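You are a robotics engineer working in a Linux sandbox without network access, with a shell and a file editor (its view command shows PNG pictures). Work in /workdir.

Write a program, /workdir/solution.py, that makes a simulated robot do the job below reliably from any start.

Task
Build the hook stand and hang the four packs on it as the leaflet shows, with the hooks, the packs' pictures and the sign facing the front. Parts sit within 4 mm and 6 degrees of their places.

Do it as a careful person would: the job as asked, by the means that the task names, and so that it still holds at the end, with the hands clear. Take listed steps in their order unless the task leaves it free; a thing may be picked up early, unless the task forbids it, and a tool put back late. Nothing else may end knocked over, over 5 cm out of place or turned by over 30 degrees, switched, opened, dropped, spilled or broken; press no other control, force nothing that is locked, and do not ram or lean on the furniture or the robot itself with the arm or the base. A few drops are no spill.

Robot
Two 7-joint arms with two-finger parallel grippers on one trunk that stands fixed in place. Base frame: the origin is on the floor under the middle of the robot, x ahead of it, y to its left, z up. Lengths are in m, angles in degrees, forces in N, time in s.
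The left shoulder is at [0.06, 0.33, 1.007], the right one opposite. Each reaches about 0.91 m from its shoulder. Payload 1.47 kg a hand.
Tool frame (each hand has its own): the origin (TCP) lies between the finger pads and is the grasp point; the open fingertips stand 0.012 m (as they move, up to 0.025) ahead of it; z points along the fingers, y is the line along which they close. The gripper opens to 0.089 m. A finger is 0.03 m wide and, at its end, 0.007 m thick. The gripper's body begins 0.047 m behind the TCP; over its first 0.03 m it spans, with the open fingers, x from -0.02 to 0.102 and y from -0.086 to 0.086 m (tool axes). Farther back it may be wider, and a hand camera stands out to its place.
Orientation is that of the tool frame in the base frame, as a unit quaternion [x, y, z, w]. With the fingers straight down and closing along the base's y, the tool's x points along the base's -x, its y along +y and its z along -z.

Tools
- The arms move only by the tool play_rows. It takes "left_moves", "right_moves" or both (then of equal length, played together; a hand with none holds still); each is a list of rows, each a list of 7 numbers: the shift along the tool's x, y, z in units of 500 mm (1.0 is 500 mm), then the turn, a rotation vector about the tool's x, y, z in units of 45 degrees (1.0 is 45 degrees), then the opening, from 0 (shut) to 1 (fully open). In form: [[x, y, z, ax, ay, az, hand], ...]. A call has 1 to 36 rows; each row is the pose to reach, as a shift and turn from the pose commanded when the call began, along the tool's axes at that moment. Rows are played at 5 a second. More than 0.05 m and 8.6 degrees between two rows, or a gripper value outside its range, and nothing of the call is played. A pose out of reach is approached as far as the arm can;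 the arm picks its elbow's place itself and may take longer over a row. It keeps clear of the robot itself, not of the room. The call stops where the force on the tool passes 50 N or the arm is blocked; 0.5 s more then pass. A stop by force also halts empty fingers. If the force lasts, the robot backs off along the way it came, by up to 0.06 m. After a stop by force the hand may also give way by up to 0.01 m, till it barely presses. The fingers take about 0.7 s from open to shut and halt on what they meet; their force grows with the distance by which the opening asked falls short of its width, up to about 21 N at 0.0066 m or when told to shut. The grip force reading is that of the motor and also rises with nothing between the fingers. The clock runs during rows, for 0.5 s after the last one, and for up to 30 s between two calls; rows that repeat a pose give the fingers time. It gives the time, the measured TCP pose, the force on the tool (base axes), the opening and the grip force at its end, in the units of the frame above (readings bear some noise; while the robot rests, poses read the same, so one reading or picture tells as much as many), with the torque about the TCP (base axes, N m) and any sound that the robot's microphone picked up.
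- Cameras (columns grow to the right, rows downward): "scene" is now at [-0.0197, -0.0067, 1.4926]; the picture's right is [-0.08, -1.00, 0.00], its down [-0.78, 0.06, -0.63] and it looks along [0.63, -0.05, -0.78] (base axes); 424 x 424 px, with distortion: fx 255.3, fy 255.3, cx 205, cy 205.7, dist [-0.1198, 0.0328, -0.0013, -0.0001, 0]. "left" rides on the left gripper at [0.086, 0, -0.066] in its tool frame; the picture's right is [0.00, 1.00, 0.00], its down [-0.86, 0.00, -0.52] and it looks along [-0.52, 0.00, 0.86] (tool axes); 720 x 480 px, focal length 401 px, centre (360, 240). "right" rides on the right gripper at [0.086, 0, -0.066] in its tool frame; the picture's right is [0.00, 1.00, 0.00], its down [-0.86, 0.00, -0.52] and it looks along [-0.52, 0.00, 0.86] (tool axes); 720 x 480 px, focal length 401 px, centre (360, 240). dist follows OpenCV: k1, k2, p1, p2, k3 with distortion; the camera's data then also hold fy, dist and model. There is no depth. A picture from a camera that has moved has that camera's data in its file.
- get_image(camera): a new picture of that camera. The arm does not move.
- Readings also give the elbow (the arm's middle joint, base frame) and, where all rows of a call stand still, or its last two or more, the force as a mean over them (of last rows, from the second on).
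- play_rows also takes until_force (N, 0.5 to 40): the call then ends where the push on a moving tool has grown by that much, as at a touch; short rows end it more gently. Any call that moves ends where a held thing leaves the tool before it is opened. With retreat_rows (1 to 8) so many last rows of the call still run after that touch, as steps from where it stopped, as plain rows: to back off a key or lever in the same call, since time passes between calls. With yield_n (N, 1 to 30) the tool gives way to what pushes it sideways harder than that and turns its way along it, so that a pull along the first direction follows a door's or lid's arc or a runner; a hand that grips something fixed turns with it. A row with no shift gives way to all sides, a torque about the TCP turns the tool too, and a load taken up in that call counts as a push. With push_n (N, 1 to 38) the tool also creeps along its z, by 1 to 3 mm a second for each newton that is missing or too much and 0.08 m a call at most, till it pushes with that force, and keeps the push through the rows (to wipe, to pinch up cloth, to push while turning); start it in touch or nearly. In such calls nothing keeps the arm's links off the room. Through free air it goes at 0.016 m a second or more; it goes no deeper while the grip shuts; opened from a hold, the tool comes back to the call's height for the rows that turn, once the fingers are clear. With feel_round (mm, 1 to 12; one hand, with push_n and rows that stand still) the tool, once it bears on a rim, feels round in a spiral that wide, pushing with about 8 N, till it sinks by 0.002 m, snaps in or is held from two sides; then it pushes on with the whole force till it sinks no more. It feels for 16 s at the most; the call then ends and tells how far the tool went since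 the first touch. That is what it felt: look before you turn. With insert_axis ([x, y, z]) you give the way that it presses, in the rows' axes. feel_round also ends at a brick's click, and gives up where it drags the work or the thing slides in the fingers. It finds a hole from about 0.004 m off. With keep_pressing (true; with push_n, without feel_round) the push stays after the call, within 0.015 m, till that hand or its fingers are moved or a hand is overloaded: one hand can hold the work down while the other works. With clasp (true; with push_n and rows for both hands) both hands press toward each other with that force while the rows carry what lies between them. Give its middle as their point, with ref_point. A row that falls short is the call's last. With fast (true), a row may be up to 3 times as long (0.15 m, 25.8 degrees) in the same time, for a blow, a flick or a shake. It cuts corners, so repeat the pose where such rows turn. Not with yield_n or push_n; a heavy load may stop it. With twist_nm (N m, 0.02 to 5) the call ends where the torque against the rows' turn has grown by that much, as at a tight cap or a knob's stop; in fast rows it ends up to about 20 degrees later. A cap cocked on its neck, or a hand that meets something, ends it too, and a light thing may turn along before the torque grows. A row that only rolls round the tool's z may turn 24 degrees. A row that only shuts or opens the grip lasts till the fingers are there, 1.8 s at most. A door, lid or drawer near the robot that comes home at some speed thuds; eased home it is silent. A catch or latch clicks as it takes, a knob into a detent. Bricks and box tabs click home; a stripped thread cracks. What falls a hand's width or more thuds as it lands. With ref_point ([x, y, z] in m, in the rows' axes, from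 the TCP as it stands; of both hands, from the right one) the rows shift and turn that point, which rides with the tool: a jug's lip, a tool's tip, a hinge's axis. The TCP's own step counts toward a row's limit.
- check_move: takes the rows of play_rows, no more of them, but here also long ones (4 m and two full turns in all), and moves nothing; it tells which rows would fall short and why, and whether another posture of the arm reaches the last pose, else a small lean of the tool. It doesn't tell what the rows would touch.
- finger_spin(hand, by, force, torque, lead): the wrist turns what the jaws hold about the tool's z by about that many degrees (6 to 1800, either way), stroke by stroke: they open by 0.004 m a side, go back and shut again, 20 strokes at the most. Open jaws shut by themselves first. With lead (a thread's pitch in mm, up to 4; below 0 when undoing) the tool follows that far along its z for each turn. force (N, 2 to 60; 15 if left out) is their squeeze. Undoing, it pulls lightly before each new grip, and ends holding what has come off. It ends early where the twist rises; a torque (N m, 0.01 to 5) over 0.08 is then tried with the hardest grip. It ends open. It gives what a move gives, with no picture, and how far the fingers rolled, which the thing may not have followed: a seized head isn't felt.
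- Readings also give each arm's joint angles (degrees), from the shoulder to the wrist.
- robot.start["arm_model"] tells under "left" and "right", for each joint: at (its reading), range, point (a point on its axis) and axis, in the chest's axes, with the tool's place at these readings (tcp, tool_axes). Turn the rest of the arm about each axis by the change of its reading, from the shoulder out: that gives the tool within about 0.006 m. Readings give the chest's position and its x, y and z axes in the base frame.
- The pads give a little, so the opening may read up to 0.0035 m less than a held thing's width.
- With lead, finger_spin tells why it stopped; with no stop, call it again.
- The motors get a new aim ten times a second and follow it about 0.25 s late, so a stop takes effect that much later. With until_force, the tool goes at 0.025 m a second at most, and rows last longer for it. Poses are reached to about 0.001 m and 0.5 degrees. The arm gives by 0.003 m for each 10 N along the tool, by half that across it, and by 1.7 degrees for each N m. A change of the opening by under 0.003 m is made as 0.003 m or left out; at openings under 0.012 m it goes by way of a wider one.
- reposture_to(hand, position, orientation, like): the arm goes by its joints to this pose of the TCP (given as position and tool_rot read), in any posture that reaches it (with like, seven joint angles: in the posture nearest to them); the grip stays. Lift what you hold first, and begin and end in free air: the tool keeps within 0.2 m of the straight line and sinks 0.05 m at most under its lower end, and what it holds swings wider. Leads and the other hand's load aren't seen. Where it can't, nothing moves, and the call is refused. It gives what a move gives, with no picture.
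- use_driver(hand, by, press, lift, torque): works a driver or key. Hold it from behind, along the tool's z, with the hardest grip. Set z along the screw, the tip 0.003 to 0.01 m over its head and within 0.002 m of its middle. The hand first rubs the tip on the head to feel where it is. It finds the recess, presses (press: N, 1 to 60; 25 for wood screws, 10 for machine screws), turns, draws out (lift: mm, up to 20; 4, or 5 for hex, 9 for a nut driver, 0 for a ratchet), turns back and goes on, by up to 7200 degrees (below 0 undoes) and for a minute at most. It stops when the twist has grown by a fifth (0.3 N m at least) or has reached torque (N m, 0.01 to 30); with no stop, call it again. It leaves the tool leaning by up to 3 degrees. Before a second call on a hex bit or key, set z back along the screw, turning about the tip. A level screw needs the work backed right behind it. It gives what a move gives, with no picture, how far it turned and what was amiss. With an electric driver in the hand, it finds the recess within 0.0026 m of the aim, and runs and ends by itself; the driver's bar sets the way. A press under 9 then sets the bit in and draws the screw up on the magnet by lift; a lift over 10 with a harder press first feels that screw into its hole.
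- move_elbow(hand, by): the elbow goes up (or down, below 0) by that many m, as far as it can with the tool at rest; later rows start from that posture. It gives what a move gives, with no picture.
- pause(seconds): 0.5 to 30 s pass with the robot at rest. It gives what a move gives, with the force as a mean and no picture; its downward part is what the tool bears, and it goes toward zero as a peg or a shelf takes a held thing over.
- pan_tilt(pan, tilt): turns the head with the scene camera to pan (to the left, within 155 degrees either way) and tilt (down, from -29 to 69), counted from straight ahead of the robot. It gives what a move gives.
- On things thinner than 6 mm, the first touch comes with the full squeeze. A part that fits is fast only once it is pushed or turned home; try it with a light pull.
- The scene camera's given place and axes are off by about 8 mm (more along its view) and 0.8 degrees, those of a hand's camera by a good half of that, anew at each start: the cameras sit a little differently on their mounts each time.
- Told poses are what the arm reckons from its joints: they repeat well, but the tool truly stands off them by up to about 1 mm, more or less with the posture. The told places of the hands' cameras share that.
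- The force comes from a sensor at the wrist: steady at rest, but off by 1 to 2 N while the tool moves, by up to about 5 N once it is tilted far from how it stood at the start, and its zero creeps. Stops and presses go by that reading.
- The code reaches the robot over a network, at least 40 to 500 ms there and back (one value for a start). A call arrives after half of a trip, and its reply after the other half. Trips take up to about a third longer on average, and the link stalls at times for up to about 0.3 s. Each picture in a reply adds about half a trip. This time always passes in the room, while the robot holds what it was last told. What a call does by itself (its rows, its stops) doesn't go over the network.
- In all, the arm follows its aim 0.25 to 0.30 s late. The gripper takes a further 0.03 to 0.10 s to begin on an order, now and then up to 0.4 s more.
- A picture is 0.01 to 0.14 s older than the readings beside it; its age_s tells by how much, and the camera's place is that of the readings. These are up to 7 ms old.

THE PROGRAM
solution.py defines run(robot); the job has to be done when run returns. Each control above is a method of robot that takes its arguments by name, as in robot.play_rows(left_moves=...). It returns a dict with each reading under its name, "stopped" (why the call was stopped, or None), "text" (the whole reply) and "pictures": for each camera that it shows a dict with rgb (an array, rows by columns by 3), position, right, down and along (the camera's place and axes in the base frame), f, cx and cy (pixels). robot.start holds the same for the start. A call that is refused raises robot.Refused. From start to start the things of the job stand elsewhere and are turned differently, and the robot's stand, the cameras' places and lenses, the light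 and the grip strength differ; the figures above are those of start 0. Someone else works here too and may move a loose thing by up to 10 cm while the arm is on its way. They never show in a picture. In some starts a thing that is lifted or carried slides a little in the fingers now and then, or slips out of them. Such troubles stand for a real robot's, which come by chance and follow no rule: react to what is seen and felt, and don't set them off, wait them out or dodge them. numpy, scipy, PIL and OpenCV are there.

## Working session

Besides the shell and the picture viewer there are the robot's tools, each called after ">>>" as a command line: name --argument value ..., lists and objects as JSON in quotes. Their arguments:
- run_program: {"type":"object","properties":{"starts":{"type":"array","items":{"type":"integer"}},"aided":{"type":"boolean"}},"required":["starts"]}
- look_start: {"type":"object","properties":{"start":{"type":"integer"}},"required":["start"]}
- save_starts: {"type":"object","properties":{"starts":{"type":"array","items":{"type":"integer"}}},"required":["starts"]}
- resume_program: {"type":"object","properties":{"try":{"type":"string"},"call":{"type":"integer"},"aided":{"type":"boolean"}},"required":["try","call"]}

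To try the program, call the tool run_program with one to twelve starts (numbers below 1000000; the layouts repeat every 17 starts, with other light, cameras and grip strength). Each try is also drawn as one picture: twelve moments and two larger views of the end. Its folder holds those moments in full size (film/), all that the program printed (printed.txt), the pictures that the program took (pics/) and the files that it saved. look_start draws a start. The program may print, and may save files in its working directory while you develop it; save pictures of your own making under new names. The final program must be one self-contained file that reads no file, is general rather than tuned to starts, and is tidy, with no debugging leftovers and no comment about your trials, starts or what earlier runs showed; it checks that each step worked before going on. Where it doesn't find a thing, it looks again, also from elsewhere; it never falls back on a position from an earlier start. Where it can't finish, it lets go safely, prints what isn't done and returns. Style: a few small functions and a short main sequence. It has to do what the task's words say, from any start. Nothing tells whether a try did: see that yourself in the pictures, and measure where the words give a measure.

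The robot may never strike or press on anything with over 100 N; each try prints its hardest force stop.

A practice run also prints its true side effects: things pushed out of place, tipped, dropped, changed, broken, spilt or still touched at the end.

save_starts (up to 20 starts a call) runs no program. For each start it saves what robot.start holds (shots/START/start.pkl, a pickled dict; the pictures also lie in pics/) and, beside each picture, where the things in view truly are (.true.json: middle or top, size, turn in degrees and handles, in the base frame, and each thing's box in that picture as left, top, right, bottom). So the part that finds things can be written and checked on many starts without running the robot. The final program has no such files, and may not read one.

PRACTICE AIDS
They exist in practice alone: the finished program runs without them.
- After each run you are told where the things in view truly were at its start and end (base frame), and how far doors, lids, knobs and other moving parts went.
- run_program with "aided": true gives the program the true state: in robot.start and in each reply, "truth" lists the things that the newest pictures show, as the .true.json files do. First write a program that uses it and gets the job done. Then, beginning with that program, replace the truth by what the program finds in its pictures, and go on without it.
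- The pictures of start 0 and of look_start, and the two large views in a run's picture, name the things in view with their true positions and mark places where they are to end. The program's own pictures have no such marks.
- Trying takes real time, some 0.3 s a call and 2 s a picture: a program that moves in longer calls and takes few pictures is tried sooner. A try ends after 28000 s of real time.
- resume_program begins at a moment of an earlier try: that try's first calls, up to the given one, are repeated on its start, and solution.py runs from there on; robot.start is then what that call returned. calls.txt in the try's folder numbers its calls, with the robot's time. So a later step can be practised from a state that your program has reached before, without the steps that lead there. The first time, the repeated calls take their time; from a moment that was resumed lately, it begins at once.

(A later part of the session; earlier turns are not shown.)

```bash
cd /workdir && ls && wc -l src/*.py && cat src/1_*.py src/2_*.py
```

```text
dev
pics
runs
shots
solution.py
src
start0
tmp
  287 src/1_shapes.py
  235 src/2_vision.py
  147 src/3_arm.py
  199 src/4_bench.py
  154 src/5_survey.py
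  221 src/6_skills.py
  184 src/7_stand.py
 1427 total
"""Builds the hook stand and hangs the four packs in the leaflet's order.

Every thing has a box model. Its pose is found by fitting the model's edges to the hand cameras'
pictures, and the same models keep the arms clear of the table, the shelf and the other things.
Poses are 4x4 matrices in metres; models are written in millimetres, with their front toward -y.
"""
from collections import namedtuple
from contextlib import suppress
from functools import cached_property, lru_cache, partial
from itertools import chain, islice, permutations, product, repeat
from operator import itemgetter

import cv2
import numpy as np
from numpy.linalg import inv, norm
from scipy.spatial import cKDTree
from scipy.spatial.transform import Rotation

MM = 0.001
TABLE = 0.74
OPEN = 0.0888
DOWN = np.array([0, 0, -1.0])
# Ranges of hue, saturation and value, with the table taken as a grey of value 1.
COLOURS = dict(pale=(-35, 325, 0, 0.25, 0.3, 9), dark=(-35, 325, 0, 0.6, 0, 0.75), red=(-35, 14, 0.3, 1, 0.15, 9),
               wood=(16, 42, 0.28, 1, 0.2, 9), yellow=(35, 85, 0.3, 1, 0.3, 9), green=(100, 170, 0.28, 1, 0.15, 9),
               teal=(175, 225, 0.3, 1, 0.2, 9), purple=(235, 310, 0.28, 1, 0.15, 9))
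PACKS = ('red', 'yellow', 'green', 'purple')

# tool: the tool's pose in the part's frame. entry: the same before the jaws shut and set the part square.
Grasp = namedtuple('Grasp', 'tool entry width cost')


class Trouble(Exception):
    """A step did not work."""


# ---------------------------------------------------------------- geometry

def pose(rotation=np.eye(3), place=(0, 0, 0)):
    result = np.eye(4)
    result[:3, :3], result[:3, 3] = rotation, place
    return result


def shift(x=0.0, y=0.0, z=0.0):
    return pose(place=(x, y, z))


def turn(axis, degrees):
    return pose(cv2.Rodrigues(np.radians(degrees) * np.eye(3)['xyz'.index(axis)])[0])


def apply(frame, points):
    return points @ frame[:3, :3].T + frame[:3, 3]


def rotvec(rotation):
    return Rotation.from_matrix(rotation[:3, :3]).as_rotvec()


def apart(a, b):
    """The distance (m) and the angle (degrees) between two poses."""
    return norm(a[:3, 3] - b[:3, 3]), np.degrees(norm(rotvec(a[:3, :3].T @ b[:3, :3])))


def box_distance(boxes, points):
    """For each point, how far it is outside the nearest box (below 0 inside)."""
    low, high = boxes.T[..., None]
    along = np.ascontiguousarray(points.T)[:, None]
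    return np.maximum(low - along, along - high).max(0).min(0)


def hidden(boxes, points, eye):
    """Which points the boxes hide from the eye."""
    length = norm(points - eye, axis=1)
    rays = np.ascontiguousarray((points - eye).T) / length + 1e-12
    a, b = (boxes.T - eye[:, None])[..., None] / rays[:, None]
    enter, leave = np.minimum(a, b).max(0), np.maximum(a, b).min(0)
    return (np.minimum(leave, length) - np.maximum(enter, 0) > 0.2 * MM).any(0)


# ---------------------------------------------------------------- models

def as_boxes(rows):
    return np.array(rows, float).reshape(-1, 3, 2) * MM


def tube(x, y, outer, inner, low, high):
    return [(x - outer, x - inner, y - outer, y + outer, low, high),
            (x + inner, x + outer, y - outer, y + outer, low, high),
            (x - inner, x + inner, y - outer, y - inner, low, high),
            (x - inner, x + inner, y + inner, y + outer, low, high)]


def outline(*corners):
    return [(a, b, 0) for a, b in zip(corners, corners[1:] + corners[:1])]


def patch(colour, xs, ys, zs, normal=(0, 0, 0)):
    return [(*point, *normal, list(COLOURS).index(colour)) for point in product(xs, ys, zs)]


def line_samples(a, b, radius=0.0):
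    """Rows of point, direction and (for the side of a round rod) signed radius."""
    count = int(np.clip(norm(b - a) / (2 * MM), 1, 30))
    points = np.linspace(a, b, count + 2)[1:-1]
    return np.c_[points, np.tile([*(b - a) / norm(b - a), radius], (count, 1))]


def box_edges(boxes):
    """Samples of the edges of a union of boxes, without its flat seams."""
    for box, axis, ends in product(boxes, range(3), product((0, 1), repeat=2)):
        across = [(axis + 1) % 3, (axis + 2) % 3]
        a, b = box[:, 0].copy(), box[:, 1].copy()
        a[across] = b[across] = box[across, ends]
        rows = line_samples(a, b)
        filled = sum(box_distance(boxes, rows[:, :3] + np.array(side) @ np.eye(3)[across]) < 0
                     for side in product((-0.3 * MM, 0.3 * MM), repeat=2))
        yield rows[filled % 2 == 1]


def box_skin(box, spacing):
    axes = [np.linspace(low, high, int((high - low) / spacing) + 2) for low, high in box]
    points = np.stack(np.meshgrid(*axes), -1).reshape(-1, 3)
    return points[box_distance(box[None], points) > -1e-6]


def fingertip(width):
    """How far the fingertips stand ahead of the TCP; they swing on links of 55 mm."""
    return np.sqrt(0.055 ** 2 - (width / 2 - 0.009) ** 2) - 0.030


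@lru_cache(maxsize=None)
def hand_boxes(width):
    """The fingers, the gripper's body and, last, the camera, in the tool frame."""
    inner, tip = width / 2 / MM, fingertip(width) / MM
    finger = [(-15, 15, inner, inner + 7, tip - 10, tip),
              (-15, 15, inner, inner + 12.5, tip - 40, tip - 10),
              (-15, 15, inner, inner + 25, tip - 52, tip - 40),
              (-15, 15, min(inner, 38), min(inner + 50, 87), -90, tip - 52)]
    mirrored = [(x0, x1, -y1, -y0, z0, z1) for x0, x1, y0, y1, z0, z1 in finger]
    return as_boxes([*finger, *mirrored, (-29, 29, -54, 54, -90, -47), (-38, 38, -54, 54, -190, -90),
                     (-60, -33, -20, 20, -123, -80), (35, 85, -8, 8, -128, -85), (72, 112, -17, 17, -100, -61)])


def grasps_round(skin, point, axis, width, past, cost=0):
    """Grasps that close along the axis at the point, from all directions in which the hand clears the skin."""
    closing = {'x': turn('z', 90), 'y': np.eye(4), 'z': turn('x', 90)}[axis]
    back = shift(z=past * MM - fingertip(width * MM))
    for angle, flip in product(range(0, 360, 10), (0, 180)):
        tool = shift(*np.array(point) * MM) @ closing @ turn('y', angle) @ turn('z', flip)
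        if box_distance(hand_boxes(width * MM), apply(inv(tool @ back), skin)).min() > -0.5 * MM:
            for skew in (0, 8, -8, 16, -16):
                yield Grasp(tool @ back, tool @ turn('x', skew) @ back, width * MM, cost + 0.1 * abs(skew))


class Shape:
    """boxes: its body. bulk: more of it, with no edges to fit. lines: printed or round edges.

    spots: points of known colour, each seen from the side of its normal; the first leads searches.
    grips: (point between the pads, closing axis, width, how far the fingertips pass that point, cost).
    rests: the ways in which it can lie on the table, as turns about y and then x, the proper one first.
    twins: how many turns about its z leave it the same. squeeze: how far under its width the jaws are sent.
    """

    def __init__(self, boxes=(), bulk=(), lines=(), spots=(), grips=(), rests=((0, 0),), twins=1, spacing=5,
                 squeeze=OPEN, hangs=False):
        self.squeeze, self.hangs = squeeze, hangs
        self.boxes = as_boxes([*boxes, *bulk])
        self.opaque = as_boxes(boxes)
        drawn = [line_samples(np.array(a) * MM, np.array(b) * MM, r * MM) for a, b, r in lines]
        self.edges = np.vstack([*box_edges(self.opaque), *drawn])
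        self.spots = np.array(spots, float).reshape(-1, 7) * ([MM] * 3 + [1] * 4)
        self.skin = np.vstack([box_skin(box, spacing * MM) for box in self.boxes] or [self.edges[:, :3]])
        self.middle = (self.skin.min(0) + self.skin.max(0)) / 2
        self.size = norm(np.ptp(self.skin, axis=0))
        self.is_long = self.size > 0.15
        turns = [turn('x', x) @ turn('y', y) for y, x in rests]
        self.rests = [shift(z=TABLE - apply(turned, self.skin)[:, 2].min()) @ turned for turned in turns]
        self.grasps = [grasp for grip in grips for grasp in grasps_round(self.skin, *grip)]
        self.twins = [turn('z', 360 * k / twins) for k in range(twins)]


def low_grips(point, axis, width):
    """Grips for a thing that has fallen over, where the table keeps slanted fingers from going far."""
    return [(point, axis, width, past, 1.5 - past / 10) for past in (8, 3, -2, -7)]


def pack_shape(colour):
    hole = [line for y in (-0.7, 0.7) for line in outline(
        *((5 * np.cos(a), y, 85 + 5 * np.sin(a)) for a in np.radians(range(-20, 201, 10))))[:-1]]
    return Shape([(-19.8, 19.8, -12, 12, 0, 70), (-19.8, 19.8, -0.7, 0.7, 70, 97)], lines=hole,
                 spots=patch(colour, [0, -13, 13], [0], [73]) + patch(colour, [-13, 13], [0], [88])
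                 + patch(colour, [-20], [0], [15, 45], (-1, 0, 0))
                 + patch(colour, [20], [0], [15, 45], (1, 0, 0))
                 + patch(colour, [-15, 15], [-12], [5, 21, 50], (0, -1, 0))
                 + patch('pale', [-13, 13], [12], [28, 45, 62], (0, 1, 0)),
                 grips=[((0, 0, 72), 'x', 40, 14), *low_grips((0, 0, 55), 'x', 40), *low_grips((0, 0, 55), 'y', 24),
                        ((0, 0, 72), 'y', 24, 14, 2)],
                 rests=[(0, 0), (0, 90), (0, -90), (90, 0), (-90, 0)], squeeze=0.003, hangs=True)


def on_leaflet(right, up):
    """A point of the leaning sheet, from its middle."""
    return right, 0.47 * up - 20, 274 + 0.883 * up


def leaflet_frame(left, right, low, high):
    return outline(*(on_leaflet(*at) for at in ((left, low), (right, low), (right, high), (left, high))))


SEATS = (-99, -33, 33, 99)
RIBS = (21, -21, 45, -45, 87, -87, 111, -111)
ROD = np.array([(0, -7.5, -16), (0, -68, -10.7)])
BASE = Shape([(-155, 155, -64.8, 64.8, 0, 7.4), (-60, 60, -64.8, -61, 7.4, 12.5),
              *tube(-135, 30, 12.2, 9.5, 7.4, 50), *tube(135, 30, 12.2, 9.5, 7.4, 50)],
             lines=outline((-60, -55, 7.6), (60, -55, 7.6), (60, -27, 7.6), (-60, -27, 7.6)),
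             spots=patch('yellow', [0, -30, 30, -55, 55], [-31], [8])
             + patch('teal', [-140, -85, 85, 140], [-50, 0, 50], [8]) + patch('teal', [-40, 0, 40], [35], [8]),
             grips=[((x, 30, 40), axis, 25, 12) for x in (135, -135) for axis in 'xy'])
BOARD = Shape([(-100, 100, -100, 100, 0, 11.7), (-95, 95, -19, -11, 11.7, 50),
               *tube(-45, 60, 17, 9.8, 11.7, 37), *tube(45, 60, 17, 9.8, 11.7, 37)],
              spots=patch('wood', [0, -48, 48, -92, 92], [-88, -50, 20], [12]) + patch('wood', [-85, 0, 85], [88], [12]))
POST = Shape([(-7.8, 7.8, -7.8, 7.8, 0, 159.5), (-4.8, 4.8, -4.8, 4.8, 159.5, 202)],
             spots=patch('pale', [0], [0], [196, 170, 140]), twins=4,
             grips=[grip for axis in 'xy' for grip in (((0, 0, 186), axis, 10, 18), *low_grips((0, 0, 135), axis, 15.6))],
             rests=[(0, 0), (0, 90)])
BAR = Shape([(-125.5, 125.5, -4, 4, 1, 21), *tube(-135, 0, 9.5, 5.4, 0, 22), *tube(135, 0, 9.5, 5.4, 0, 22),
             *((x - 1.5, x + 1.5, -4, 4, 21, 25.4) for x in RIBS)],
            spots=patch('yellow', RIBS, [0], [23.5]) + patch('dark', [-135, -99, -66, 0, 66, 99, 135], [0], [16]),
            grips=[*(((x, 0, 13), 'y', 8, 8, abs(x) / 150) for x in (0, 66, -66, 105, -105)),
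                   *(((x, 0, 11), 'z', 20, 7, 1 + abs(x) / 150) for x in (0, 66, -66))],
            rests=[(0, 0), (0, 90)], twins=2)
SIGN = Shape([(-125.4, 125.4, -2, 2, 8.3, 58), *tube(-135, 0, 9.6, 5.4, 0, 28), *tube(135, 0, 9.6, 5.4, 0, 28)],
             spots=patch('yellow', [135, -135], [7.5, -7.5], [26])
             + patch('yellow', [-118, -50, 0, 50, 118], [-1.7], [52], (0, -1, 0))
             + patch('pale', [-100, -50, 0, 50, 100], [1.7], [30], (0, 1, 0)),
             grips=[((x, 0, 42), 'y', 4, 18, abs(x) / 150) for x in (0, 55, -55, 100, -100)],
             rests=[(0, 0), (0, 90), (0, -90), (0, 104), (0, -104)])
HOOK = Shape([(-9, 9, -7.4, 7.4, 0, 2.8), (-9, 9, -7.4, -4.5, -20, 0), (-9, 9, 4.5, 7.4, -20, 0)],
             bulk=[(-2, 2, -28, -7.4, -18, -12), (-2, 2, -48, -28, -16, -10), (-2, 2, -68, -48, -14.5, -8.5)],
             lines=[(*ROD, 1.7), (*ROD, -1.7)], spots=patch('pale', [0], [0], [2.8]),
             grips=[((0, 0, -4), 'y', 15, 7), *low_grips((0, 0, -6), 'y', 15), *low_grips((0, 0, -9), 'x', 18)],
             rests=[(0, 7), (90, 6), (-90, 6), (180, 11), (0, -90)])
LEAFLET = Shape(bulk=[(-320, 320, -130, 110, 115, 145), (-900, 900, 95, 110, 0, 700),
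                      *((-215, 215, -105 + 18 * k, -65 + 18 * k, 140 + 33 * k, 175 + 33 * k) for k in range(8))],
                lines=leaflet_frame(-210, 210, -148.5, 148.5) + leaflet_frame(106, 199, -104, -65)
                + leaflet_frame(0, 102, -141, 119),
                spots=[row for at in product((152, 115, 190), (-98, -69)) for row in patch('dark', *zip(on_leaflet(*at)))]
                + [row for at in product((115, 190), (-122, -47)) for row in patch('pale', *zip(on_leaflet(*at)))],
                spacing=18)
PADS = Shape(lines=[line for y in (-44.4, 44.4)
                    for line in (((-11, y, 10), (11, y, 10), 0), ((-14, y, 7), (-14, y, -14), 0))])


class Part:
    """A thing of the job. Its pose is in the frame of the hand that holds it, of its support or of the robot."""

    def __init__(self, name, shape, where=None, holder=None):
        self.name, self.shape, self.pose, self.holder = name, shape, where, holder
        self.support = self.grasp = None

    @property
    def frame(self):
        return self.holder.tool if self.holder else self.support.pose if self.support else np.eye(4)

    @property
    def world(self):
        return self.frame @ self.pose

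    @property
    def middle(self):
        return apply(self.world, self.shape.middle)

    @property
    def freed(self):
        """Its pose once it is taken off what bears it."""
        return self.world @ shift(0, -0.06, 0.006) if self.support and self.shape.hangs else shift(z=0.05) @ self.world

    def settle(self, where, support=None):
        self.holder, self.support = None, support
        self.pose = inv(self.frame) @ where

    def misfit(self, where):
        """How far its middle is from where it would be at that pose (m), and how far it is turned (degrees)."""
        return (norm(self.middle - apply(where, self.shape.middle)),
                min(apart(self.world, where @ twin)[1] for twin in self.shape.twins))


# ---------------------------------------------------------------- seeing

# How far a fit expects a pose to be off: shifts (m), then turns (rad), in the axes that carry it.
ON_TABLE = (0.01, 0.01, 0.0003, 0.001, 0.001, 0.1)
SEATED = (0.001, 0.001, 0.0004, 0.01, 0.01, 0.02)
FALLEN = (0.005, 0.005, 0.002, 0.05, 0.05, 0.1)
UNMOVED = (0.001, 0.001, 0.0002, 0.0005, 0.0005, 0.002)
GRIPPED = (0.0002, 0.0001, 0.0002, 0.002, 0.002, 0.002)
SLID = (0.0006, 0.0002, 0.001, 0.003, 0.02, 0.003)
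FIXED = (1e-6,) * 6
MOUNTED = (0.006,) * 3 + (0.012,) * 3
SWAYING = (0.001,) * 3 + (0.003,) * 3


def camera_pose(picture):
    axes = np.array([picture['right'], picture['down'], picture['along']]).T
    return pose(Rotation.from_matrix(axes).as_matrix(), picture['position'])


class View:
    """One picture of a hand's camera, with the parts that may hide each other in it."""

    def __init__(self, arm, picture, parts):
        self.arm, self.parts, self.width = arm, parts, arm.width
        self.tool, self.mount = camera_pose(picture) @ inv(arm.told_mount), np.eye(4)
        self.focal, self.centre = picture['f'], np.array([picture['cx'], picture['cy']]) - 0.5
        self.image = cv2.GaussianBlur(np.float32(picture['rgb']), (0, 0), 0.7)

    @property
    def camera(self):
        return self.tool @ self.arm.mount @ self.mount

    @cached_property
    def colours(self):
        """For each of the COLOURS, which pixels may be of it."""
        hsv = cv2.cvtColor(self.image / self.arm.grey, cv2.COLOR_RGB2HSV)
        hsv[..., 0] = (hsv[..., 0] + 35) % 360 - 35
        return np.array([cv2.inRange(hsv, ranges[::2], ranges[1::2]) > 0 for ranges in COLOURS.values()])

    @cached_property
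    def edge_distance(self):
        """For eight directions, each pixel's distance to an edge that faces that way."""
        dx, dy = cv2.Sobel(self.image, -1, 1, 0), cv2.Sobel(self.image, -1, 0, 1)
        facing = np.arctan2(2 * (dx * dy).sum(2), (dx * dx - dy * dy).sum(2)) / 2
        edges = cv2.Canny(np.uint8(self.image), 14, 28, L2gradient=True) > 0
        return np.array([cv2.distanceTransform(np.uint8(~edges | (abs(np.sin(facing - k * np.pi / 8)) > 0.35)),
                                               cv2.DIST_L2, 3) for k in range(8)])

    def carrier(self, part):
        """From the frame that the part's pose is given in to the camera's."""
        return inv(self.arm.mount) if part.holder is self.arm else inv(self.camera) @ part.frame

    def pixels(self, points):
        return points[..., :2] / np.maximum(points[..., 2:], 1e-3) * self.focal + self.centre

    def lookup(self, points):
        """The rows and columns of points in the camera's frame, and which are in the picture."""
        exact = np.rint(self.pixels(points)).astype(int)
        inside = np.clip(exact, 3, np.array(self.image.shape[1::-1]) - 4)
        return inside[..., 1], inside[..., 0], (inside == exact).all(-1)

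    def visible(self, points, blockers):
        """Which points are in the picture and, if any blockers are given, not behind them or the fingers."""
        seen = self.lookup(points)[2]
        solids = [(part.shape.opaque, inv(self.carrier(part) @ part.pose))
                  for part in blockers if part.pose is not None]
        solids += [(hand_boxes(part.holder.width), inv(self.carrier(part)))
                   for part in blockers if part.holder not in (None, self.arm)]
        if blockers:
            solids.append((hand_boxes(self.width + 0.002)[:9] + np.array([-0.5, 0.5]) * MM, self.arm.mount))
        for boxes, frame in solids:
            seen[seen] = ~hidden(boxes, apply(frame, points[seen]), frame[:3, 3])
        return seen

    def model_edges(self, part, blockers, every=1):
        """The part's edge points in sight, in the camera's frame, and their normals in the picture."""
        frame, edges = self.carrier(part) @ part.pose, part.shape.edges[::every]
        points = apply(frame, edges[:, :3])
        side = np.cross(points, edges[:, 3:6] @ frame[:3, :3].T)
        length = norm(side, axis=1, keepdims=True) + 1e-12
        points = points + edges[:, 6:] * side / length
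        seen = self.visible(points, blockers) & (length[:, 0] > 0.2 * norm(points, axis=1))
        return points[seen], side[seen, :2] / norm(side[seen, :2], axis=1, keepdims=True)

    def model_spots(self, part, blockers):
        frame, spots = self.carrier(part) @ part.pose, part.shape.spots
        points = apply(frame, spots[:, :3])
        toward = -(spots[:, 3:6] @ frame[:3, :3].T * points).sum(1) / norm(points, axis=1)
        seen = self.visible(points, [other for other in blockers if other is not part])
        seen &= (toward > 0.2) | ~spots[:, 3:6].any(1)
        return points[seen], spots[seen, 6].astype(int)

    def edge_offsets(self, points, normals, radius):
        """How many pixels along its normal each point is from an edge of the picture (nan: none)."""
        steps = np.arange(-radius - 1, radius + 1.1, 0.5)
        lines = self.pixels(points)[:, None] + normals[:, None] * steps[:, None]
        tangents = normals[:, None, ::-1] * (1, -1)
        a, b, c = (cv2.remap(self.image, np.float32(lines + tangents * k), None, cv2.INTER_CUBIC,
                             borderMode=cv2.BORDER_REPLICATE) for k in (-1.5, 0, 1.5))
        profile = (a + b + c) / 3
        slope = norm(profile[:, 2:] - profile[:, :-2], axis=2)
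        before, at, after = slope[:, :-2], slope[:, 1:-1], slope[:, 2:]
        peaks = (at > before) & (at >= after) & (at > 3.5) & (at > norm(c - a, axis=2)[:, 2:-2] / 2)
        offsets = steps[2:-2] + (after - before) / np.maximum(8 * at - 4 * (before + after), 1e-6)
        merit = peaks * np.minimum(at, 4 * radius) * np.exp(-(steps[2:-2] / radius) ** 2)
        return np.where(peaks.any(1), offsets[np.arange(len(points)), merit.argmax(1)], np.nan)


def edge_equations(part, view, radius):
    """The edges' offsets, and how they change as the part and as the camera shift and turn."""
    points, normals = view.model_edges(part, [] if part.shape is PADS else view.parts)
    offsets = view.edge_offsets(points, normals, radius) if len(points) else np.zeros(0)
    found = np.isfinite(offsets)
    points, normals, depth = points[found], normals[found], points[found, 2:]
    slope = np.c_[normals, -(normals * points[:, :2] / depth).sum(1)] * view.focal / depth
    carrier = view.carrier(part)
    lever = points - apply(carrier, pivot(part))
    by_part = np.c_[slope @ carrier[:3, :3], np.cross(lever, slope) @ carrier[:3, :3]]
    return offsets[found], by_part, -np.c_[slope, np.cross(points, slope)]


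def pivot(part):
    return np.array([0, 0, 0.01]) if part.holder else part.pose[:3, 3]


def nudge(step, about=np.zeros(3)):
    return shift(*(about + step[:3])) @ pose(cv2.Rodrigues(step[3:])[0]) @ shift(*-about)


def fit(slack, views, radii=(6, 4, 3, 2.5)):
    """Moves the keys of slack (parts, and arms or views for their cameras) till models and pictures agree."""
    slots = {key: slice(6 * k, 6 * k + 6) for k, key in enumerate(slack)}
    scale = np.concatenate(list(slack.values()))
    moved = np.zeros(len(scale))
    for radius in radii:
        blocks = []
        for part, view in product((key for key in slack if isinstance(key, Part)), views):
            if part.shape is PADS and part.holder is not view.arm:
                continue
            offsets, by_part, by_camera = edge_equations(part, view, radius)
            block = np.zeros((len(offsets), len(scale) + 1))
            block[:, slots[part]], block[:, -1] = by_part, offsets
            for owner in slots.keys() & {view, view.arm}:
                block[:, slots[owner]] = by_camera
            blocks.append(block)
        slopes, offsets = np.vstack(blocks)[:, :-1] * scale, np.vstack(blocks)[:, -1]
        step = np.zeros(len(scale))
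        for tolerance in radius * np.geomspace(1, 0.25, 6):
            weights = (1 + ((offsets - slopes @ step) / tolerance) ** 2) ** -2 / (radius / 2) ** 2
            step = np.linalg.solve(slopes.T * weights @ slopes + np.eye(len(scale)),
                                   slopes.T @ (weights * offsets) - moved)
        moved += step
        for key, slot in slots.items():
            if isinstance(key, Part):
                key.pose = nudge((step * scale)[slot], pivot(key)) @ key.pose
            else:
                key.mount = key.mount @ nudge((step * scale)[slot])


def agreement(part, views, share=0.0):
    """From 0 to 1, how well the pictures bear out the part's colours and at least that share of its edges."""
    edges, spots = [], []
    for view in views:
        points, normals = view.model_edges(part, view.parts)
        if len(points):
            edges.extend(abs(view.edge_offsets(points, normals, 2.5)) < np.maximum(1.3, 0.5 * MM * view.focal / points[:, 2]))
        points, colours = view.model_spots(part, view.parts)
        spots.extend(view.colours[(colours, *view.lookup(points)[:2])])
    return sum(edges) / max(len(edges), share * len(part.shape.edges), 25) * (sum(spots) + 2) / (len(spots) + 2)


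def best_fit(part, views, slack, starts, share=0.0):
    """Fits the part from each of the poses, the likeliest first, and keeps the best; gives its agreement."""
    best = 0, part.pose
    for part.pose in starts:
        fit({part: slack}, views, (8, 5, 3, 2.5))
        score = agreement(part, views, share)
        if score > best[0] + 0.02:
            best = score, part.pose
    part.pose = best[1]
    return best[0]


def lead_places(part, view, height, near, reach):
    """Places at that height where the part's leading spot may be, in tiles of 10 cm."""
    rows, columns = np.nonzero(view.colours[int(part.shape.spots[0, 6])])
    rays = np.c_[(np.c_[columns, rows] - view.centre) / view.focal, np.ones(len(rows))] @ view.camera[:3, :3].T
    rays = rays[rays[:, 2] < -0.05]
    places = view.camera[:2, 3] + rays[:, :2] * (height - view.camera[2, 3]) / rays[:, 2:]
    cells = np.unique(np.rint(places[(abs(places - near[:2]) < reach).all(1)] / 0.004) @ (1, 1j)) * 0.004
    places = np.c_[cells.real, cells.imag, np.full(len(cells), height)]
    places = places[view.visible(apply(inv(view.camera), places + (0, 0, 0.012)), set(view.parts) - {part})]
    tiles = np.rint((places[:, :2] - near[:2]) / 0.1) @ (1, 1j)
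    return [places[tiles == tile] for tile in np.unique(tiles)]


def best_place(part, view, turned, places):
    """Of the places for the leading spot, the one where the part, so turned, looks most likely."""
    part.pose = shift(*(places.mean(0) - apply(turned, part.shape.spots[0, :3]))) @ turned
    points, normals = view.model_edges(part, [part], 1 + len(part.shape.edges) // 150)
    spots, colours = view.model_spots(part, [])
    if len(points) < 20:
        return 0, part.pose
    moves = ((places - places.mean(0)) @ view.camera[:3, :3])[:, None]
    rows, columns, inside = view.lookup(spots + moves)
    colour = ((view.colours[colours, rows, columns] & inside).sum(1) + 1) / (len(spots) + 1)
    facing = np.rint(np.arctan2(normals[:, 1], normals[:, 0]) * 8 / np.pi).astype(int) % 8
    rows, columns, inside = view.lookup(points + moves)
    miss = view.edge_distance[facing, rows, columns] * points[:, 2] / view.focal
    score = colour * (inside * np.maximum(1 - miss / 0.008, 0)).mean(1)
    return score.max(), shift(*(places[score.argmax()] - places.mean(0))) @ part.pose


def search(part, views, rests, near, reach, swing=180):
    """Puts the part where it agrees best with the pictures, within reach of near; gives the agreement.

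    rests are the ways in which it may lie; each is tried in the last picture at all headings within swing degrees.
    With several rests it is taken for a fallen thing, which may also lie on a plate.
    """
    shape, view, fallen, guesses = part.shape, views[-1], len(rests) > 1, []
    swing = min(swing, 180 if fallen else 180 / len(shape.twins))
    for rest in rests:
        step = np.clip(0.8 / norm(np.ptp(apply(rest, shape.edges[:, :3])[:, :2], axis=0)), 4, 12)
        for places in lead_places(part, view, apply(rest, shape.spots[0, :3])[2], near, reach):
            tile = [best_place(part, view, turn('z', yaw) @ rest, places) for yaw in np.arange(-swing, swing, step)]
            tile.sort(key=itemgetter(0), reverse=True)
            guesses += [(score * 0.96 ** rank, where) for rank, (score, where) in enumerate(tile)]
    poses = [where for _, where in sorted(guesses, key=itemgetter(0), reverse=True)[:24 if fallen else 10]]
    poses += [where @ turn('z', 180) for where in poses[:2]]
    if fallen:
        sights = [view.camera[:3, 3] - apply(where, shape.middle) for where in poses]
        poses += [shift(*sight * lift / sight[2]) @ where for lift in (0.006, 0.012) for sight, where in zip(sights, poses)]
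    return best_fit(part, views, FALLEN if fallen else ON_TABLE, poses, 0.33)
```

```bash
cd /workdir && cat src/3_*.py src/4_*.py
```

```text
# ---------------------------------------------------------------- moving

STAND_OFF = 0.055
HOPELESS = 7


def aimed(place, yaw, pitch=0):
    """A tool pose. At yaw 0 the camera is on the robot's side; pitch swings the fingers away from it."""
    return shift(*place) @ turn('z', yaw) @ turn('y', 180 - pitch)


def lean(tools):
    """0 for fingers that point straight down, 2 for level ones."""
    return 2 * (1 + tools[..., 2, 2])


def between(start, end, step):
    """Poses on the straight way to end, about step apart."""
    length, angle = apart(start, end)
    move = inv(start) @ end
    shares = np.linspace(0, 1, min(int(max(length / step, angle / 6)) + 2, 37))[1:]
    return [start @ nudge(share * np.r_[move[:3, 3], rotvec(move)]) for share in shares]


def play(goals, **options):
    """Takes each arm through its list of tool poses; tells whether nothing stopped them."""
    robot = next(iter(goals)).robot
    reply = robot.play_rows(**{f'{arm.side}_moves': arm.rows(poses) for arm, poses in goals.items()}, **options)
    for arm, poses in goals.items():
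        arm.read(reply)
        length, angle = apart(arm.tool, poses[-1])
        arm.aim = arm.tool if reply['stopped'] or length > 0.002 or angle > 1 else poses[-1]
    return not reply['stopped']


class Arm:
    def __init__(self, robot, side):
        self.robot, self.side, self.opening = robot, side, OPEN
        self.outward = 1 if side == 'left' else -1
        self.rest = aimed((0.3, 0.55 * self.outward, 1.1), 180)
        start = self.read(robot.start)
        model, chest = start['arm_model'][side], pose(np.transpose(start['chest axes']), start['chest position'])
        self.first_joints, self.aim = np.radians(model['at']), self.tool
        self.first_tool = chest @ pose(Rotation.from_matrix(np.transpose(model['tool_axes'])).as_matrix(), model['tcp'])
        self.points, self.axes = apply(chest, np.array(model['point'])), model['axis'] @ chest[:3, :3].T
        self.axes /= norm(self.axes, axis=1, keepdims=True)
        self.low, self.high = np.radians(model['range']).T + [[0.1], [-0.1]]
        self.low[3] = np.radians(30)
        self.told_mount = self.mount = inv(self.tool) @ camera_pose(start['pictures'][side])

    def read(self, reply):
        own = {key[len(self.side) + 1:]: value for key, value in reply.items() if key.startswith(self.side)}
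        self.tool = pose(Rotation.from_quat(own['tool_rot']).as_matrix(), own['position'])
        self.joints, self.width = np.radians(own['joint angles']), own['grip_width']
        self.force, self.torque = np.array(own['wrist_force']), np.array(own['ft_torque'])
        return reply

    def is_at(self, goal):
        return np.less(apart(self.tool, goal), (0.005, 2)).all()

    def forward(self, joints):
        """The tool's pose, and a point and the axis of each joint."""
        rotation, place = np.eye(3), np.zeros(3)
        points, axes = np.empty((7, 3)), np.empty((7, 3))
        for k, angle in enumerate(joints - self.first_joints):
            points[k], axes[k] = rotation @ self.points[k] + place, rotation @ self.axes[k]
            rotation = rotation @ cv2.Rodrigues(self.axes[k] * angle)[0]
            place = points[k] - rotation @ self.points[k]
        return pose(rotation, place) @ self.first_tool, points, axes

    def upright(self, goal):
        """Rough joint angles for a tool pose, with the elbow up."""
        joints = np.radians([0.0, 0, 0, 90, 0, 70, 0])
        wrists = np.array([apply(goal, np.array([0, 0, -0.25])), self.forward(joints)[1][4]]) - self.points[0]
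        joints[0] = -np.diff(np.arctan2(wrists[:, 1], wrists[:, 0]))[0] * self.axes[0, 2]
        tool, _, axes = self.forward(joints)
        rest = inv(tool) @ goal
        joints[6] = np.arctan2(rest[1, 0] - rest[0, 1], rest[0, 0] + rest[1, 1]) * (axes[6] @ tool[:3, 2])
        return joints

    def solve(self, goal, joints=None):
        """Joint angles for a tool pose, away from their limits; None if it is out of reach."""
        if norm(apply(goal, np.array([0, 0, -0.25])) - self.points[0]) > 0.72:
            return None
        joints = self.upright(goal) if joints is None else joints
        for step in range(40):
            tool, points, axes = self.forward(joints)
            miss = np.r_[goal[:3, 3] - tool[:3, 3], 0.3 * cv2.Rodrigues(goal[:3, :3] @ tool[:3, :3].T)[0].ravel()]
            if step > 12 and norm(miss) < 0.3 * MM:
                return joints
            slopes = np.c_[np.cross(axes, tool[:3, 3] - points), 0.3 * axes]
            pull = (np.clip(joints, self.low + 0.2, self.high - 0.2) - joints) * (np.arange(7) != 3)
            weights = 25.0 * (pull != 0)
            pull[2], weights[2] = -joints[2], 1
            weights *= 1e-3 if step < 12 else 1e-5
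            damping = np.diag(weights + 1e-5 + 0.3 * miss @ miss)
            change = np.linalg.solve(slopes @ slopes.T + damping, slopes @ miss + weights * pull)
            joints = np.clip(joints + change, self.low, self.high)
        return None

    def strain(self, tools):
        """How awkward tool poses are: leaning, stretched out, or with the wrist rolled near its stop."""
        reach = tools[..., :3, 3] - 0.25 * tools[..., :3, 2] - self.points[0]
        rolled = -(tools[..., :2, 0] * reach[..., :2]).sum(-1) / norm(reach[..., :2], axis=-1)
        stretch = np.interp(norm(reach, axis=-1), (0.15, 0.3, 0.62, 0.68, 0.7, 0.72), (1, 0, 0, 0.3, 0.8, HOPELESS))
        return lean(tools) + stretch + 2 * np.maximum(rolled - 0.8, 0)

    def swing(self, joints, splits=3):
        """Goes to a posture by the joints, in shorter swings if the robot refuses the whole one."""
        goal = self.forward(joints)[0]
        try:
            reply = self.read(self.robot.reposture_to(
                hand=self.side, position=goal[:3, 3].tolist(), like=np.degrees(joints).tolist(),
                orientation=Rotation.from_matrix(goal[:3, :3]).as_quat().tolist()))
        except self.robot.Refused as refusal:
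            if not splits:
                raise Trouble(f'the {self.side} arm does not get there: {refusal}') from refusal
            for posture in ((self.joints + joints) / 2, joints):
                self.swing(posture, splits - 1)
            return
        self.aim = self.tool if reply['stopped'] else goal
        if reply['stopped']:
            raise Trouble(f'the {self.side} arm was {reply["stopped"]}')

    def rows(self, goals):
        moves = [inv(self.aim) @ goal for goal in goals]
        return np.array([[*move[:3, 3] / 0.5, *np.degrees(rotvec(move)) / 45, self.opening / OPEN]
                         for move in moves]).tolist()

    def slide(self, goal, step=0.015, **options):
        """Goes to a tool pose along a straight line; tells whether nothing stopped it."""
        return play({self: between(self.aim, goal, step)}, **options)

    def back_off(self):
        self.slide(self.aim @ shift(z=-STAND_OFF))

    def grip(self, opening):
        self.opening = float(np.clip(opening, 0, OPEN))
        play({self: [self.aim] * 3})

    def look(self, parts):
        self.read(self.robot.pause(seconds=0.5))
        view = View(self, self.robot.get_image(camera=self.side)['pictures'][self.side], parts)
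        self.tool = view.tool
        return view


FOREARM = as_boxes([(-60, 360, -95, 95, -60, 60)])
WRIST = as_boxes([(-55, 55, -55, 55, -300, -190)])
LEVERS = np.array([0.7, 0.6, 0.5, 0.4, 0.3, 0.3, 0.2])
NOTHING = np.zeros((0, 3))
SPARE = 0.014
TIGHT = 0.0015

Plan = namedtuple('Plan', 'cost arm grasp seat twin')


def gap(boxes, frame, points=NOTHING):
    """How far the boxes, placed at frame, are from the points and the table, up to 5 cm."""
    local = apply(inv(frame), points)
    for axis in (2, 1, 0):
        local = local[(local[:, axis] > boxes[:, axis].min() - 0.05) & (local[:, axis] < boxes[:, axis].max() + 0.05)]
    lowest = (boxes * frame[2, :3, None]).min(2).sum(1).min() + frame[2, 3]
    return min(lowest - TABLE, box_distance(boxes, local).min(initial=0.05))


def hand_fits(tools, width, points=NOTHING):
    """Whether the hand, shut or just open, can come along these tool poses to the last one, and leave it backward."""
    opened, last = hand_boxes(width + SPARE), tools[-1]
    return (last[2, 2] < 0.1 and gap(hand_boxes(width), last) > TIGHT
            and all(gap(opened, tool, points) > TIGHT for tool in (*tools[::-1], last @ shift(z=-STAND_OFF / 2)))
            and gap(opened, last @ shift(z=-STAND_OFF), points) > 0.008)


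def can_work(arm, tools, width, points):
    """Whether the hand fits along these tool poses and the arm reaches them in one posture."""
    if not hand_fits(tools, width, points):
        return False
    joints = None
    for tool in (tools[-1] @ shift(z=-STAND_OFF), *tools):
        before, joints = joints, arm.solve(tool)
        if joints is None or (before is not None and abs(joints - before).max() > 0.8):
            return False
    return True


class Bench:
    """The arms and the things, and how an arm gets about among them."""

    def __init__(self, robot):
        self.arms = Arm(robot, 'left'), Arm(robot, 'right')
        self.leaflet, self.base, self.board = Part('leaflet', LEAFLET), Part('base', BASE), Part('board', BOARD)
        self.bar, self.sign = Part('cross bar', BAR), Part('sign', SIGN)
        self.posts = [Part(f'post {k + 1}', POST) for k in range(2)]
        self.hooks = [Part(f'hook {k + 1}', HOOK) for k in range(4)]
        self.packs = [Part(f'{colour} pack', pack_shape(colour)) for colour in PACKS]
        self.todo = [*self.posts, self.bar, *self.hooks, *self.packs, self.sign]
        self.parts = [self.base, self.board, *self.todo, self.leaflet]

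    def other(self, arm):
        return self.arms[arm is self.arms[0]]

    def load(self, arm):
        return [part for part in self.parts if part.holder is arm]

    def nearer(self, point):
        """The free arm that is nearer to the point."""
        return min(self.arms, key=lambda arm: norm(arm.points[0] - point) + 9 * len(self.load(arm)))

    def skins(self, *but):
        """Points on all things that are not in a hand."""
        return np.vstack([NOTHING] + [apply(part.world, part.shape.skin) for part in self.parts
                                      if part.pose is not None and not part.holder and part not in but])

    def solids(self, arm, joints):
        """The boxes of the arm, so posed, and of its load, each set with its frame."""
        tool, places, axes = arm.forward(joints)
        along = axes[4] * arm.outward
        return [(hand_boxes(arm.width), tool), (WRIST, tool),
                (FOREARM, pose(np.c_[along, axes[5], np.cross(along, axes[5])], places[4])),
                *((part.shape.boxes, tool @ part.pose) for part in self.load(arm))]

    def obstacles(self, arm):
        """Points on all things and, with room to spare, round the other arm."""
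        other = self.other(arm)
        return np.vstack([self.skins()] + [apply(frame, box_skin(box + (-0.04, 0.04), 0.025))
                                           for boxes, frame in self.solids(other, other.joints) for box in boxes])

    def room(self, arm, joints, points):
        return min(gap(boxes, frame, points) for boxes, frame in self.solids(arm, joints))

    def is_clear(self, arm, points, margin, start, end):
        """Whether a swing keeps the margin from the points, or is nearer only while it leaves or nears a tight end."""
        length = abs(end - start) @ LEVERS + 1e-6
        first, last = (self.room(arm, joints, points) - 0.003 for joints in (start, end))
        done = 0
        while done < length:
            room = self.room(arm, start + (end - start) * done / length, points)
            if room < min(margin, first + 0.05 * done, last + 0.05 * (length - done)):
                return False
            done += max(room, 0.008)
        return True

    def route(self, arm, joints):
        """Postures that lead to the given one. Ways grow up and back from both ends till two can be joined."""
        points, random = self.obstacles(arm), np.random.default_rng(0)
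        outs, ins = [[arm.joints]], [[joints]]
        for count in range(300):
            margin = np.interp(count, (40, 150), (0.025, 0.012))
            is_clear = partial(self.is_clear, arm, points, margin)
            if is_clear(outs[-1][-1], ins[-1][-1]):
                path = outs[-1] + ins[-1][::-1]
                for k in range(len(path) - 2, 0, -1):
                    if is_clear(path[k - 1], path[k + 1]):
                        del path[k]
                return path[1:]
            for ways in (outs, ins):
                tools = np.array([arm.forward(way[-1])[0] for way in ways])
                toward = random.normal(tools[0, :3, 3] + (-0.05, 0, 0.25), min(0.02 * count, 0.3)) - tools[:, :3, 3]
                k = norm(toward, axis=1).argmin()
                via = arm.solve(shift(*0.05 * toward[k] / norm(toward[k])) @ tools[k], ways[k][-1])
                if via is not None and self.room(arm, via, points) > 0.6 * margin and is_clear(ways[k][-1], via):
                    ways.append(ways[k] + [via])
        raise Trouble(f'the {arm.side} arm has no clear way')

    def go(self, arm, goal):
        joints = arm.solve(goal)
        if joints is None:
            raise Trouble(f'the {arm.side} arm does not reach')
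        if not arm.is_at(goal):
            for posture in self.route(arm, joints):
                arm.swing(posture)

    def park(self, arm):
        self.go(arm, arm.rest)

    def make_way(self, arm):
        if not self.load(self.other(arm)):
            self.park(self.other(arm))

    def travel(self, arm, goal):
        self.make_way(arm)
        self.go(arm, goal)

    def on_table(self, points, margin=0.03):
        """Which points are within the table, which stands in front of the leaflet."""
        local = apply(inv(self.leaflet.pose), points)
        return (abs(local[..., 0]) < 0.69 - margin) & (local[..., 1] > margin - 0.61)

    def plan(self, part, seats):
        """The handiest way to carry the part to one of the seats, which are all level alike; None if there is none."""
        start, points = part.world, self.skins(part)
        arms = [part.holder] if part.holder else self.arms
        grasps = [part.grasp._replace(tool=inv(part.pose))] if part.holder else [
            grasp for grasp in part.shape.grasps
            if hand_fits([start @ grasp.entry], grasp.width) and hand_fits([seats[0].at(0) @ grasp.tool], grasp.width)]
        if not grasps:
            return None
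        tools, entries, _, costs = map(np.array, zip(*grasps))
        goals = list(product(seats, part.shape.twins))
        picks, puts = start @ entries, np.array([seat.at(0) @ twin @ tools for seat, twin in goals])
        hovers = np.array([seat.at(seat.hover) @ twin @ tools for seat, twin in goals])
        costs = costs + [[seat.cost] for seat, _ in goals] - 0.04 * (picks[..., :3, 0] * puts[..., :3, 0]).sum(-1)
        totals = np.array([costs + arm.strain(picks) * (not part.holder)
                           + np.maximum(arm.strain(hovers), arm.strain(puts)) for arm in arms])

        @lru_cache(maxsize=None)
        def can_pick(a, g):
            return part.holder or can_work(arms[a], [part.freed @ entries[g], picks[g]], grasps[g].width, points)

        for _ in range(4000):
            a, s, g = np.unravel_index(totals.argmin(), totals.shape)
            if totals[a, s, g] > HOPELESS:
                break
            if not can_pick(a, g):
                totals[a, :, g] = np.inf
            elif can_work(arms[a], [hovers[s, g], puts[s, g]], grasps[g].width - 0.004, points):
                return Plan(totals[a, s, g], arms[a], grasps[g], *goals[s])
            totals[a, s, g] = np.inf
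        return None

    def inspect(self, arm, point, distance, suits=lambda sight: True):
        """A picture of the point from the handiest line of sight that suits; None if the camera gets to none."""
        self.make_way(arm)
        points, options = self.obstacles(arm), []
        aim = apply(arm.mount, distance * np.array([0, -0.1, 1]))
        for yaw, pitch in product(range(0, 360, 20), (-20, 0, 20, 40)):
            tool = aimed(point, yaw, pitch) @ shift(*-aim)
            if suits((point - (tool @ arm.mount)[:3, 3]) / distance):
                options.append((arm.strain(tool) + 0.002 * apart(tool, arm.tool)[1], tool))
        for _, tool in sorted(options, key=lambda option: option[0]):
            joints = arm.solve(tool)
            if joints is not None and self.room(arm, joints, points) > 0.025:
                self.travel(arm, tool)
                return arm.look(self.parts)
        return None

    def look_about(self, arm, point, distance, steep=0.0):
        """Pictures of the point, each from another side."""
        sights = []
        while view := self.inspect(arm, point, distance, lambda sight: sight[2] < -steep and all(
                norm(sight - before) > 0.6 for before in sights)):
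            sights.append((point - view.camera[:3, 3]) / distance)
            yield view
```

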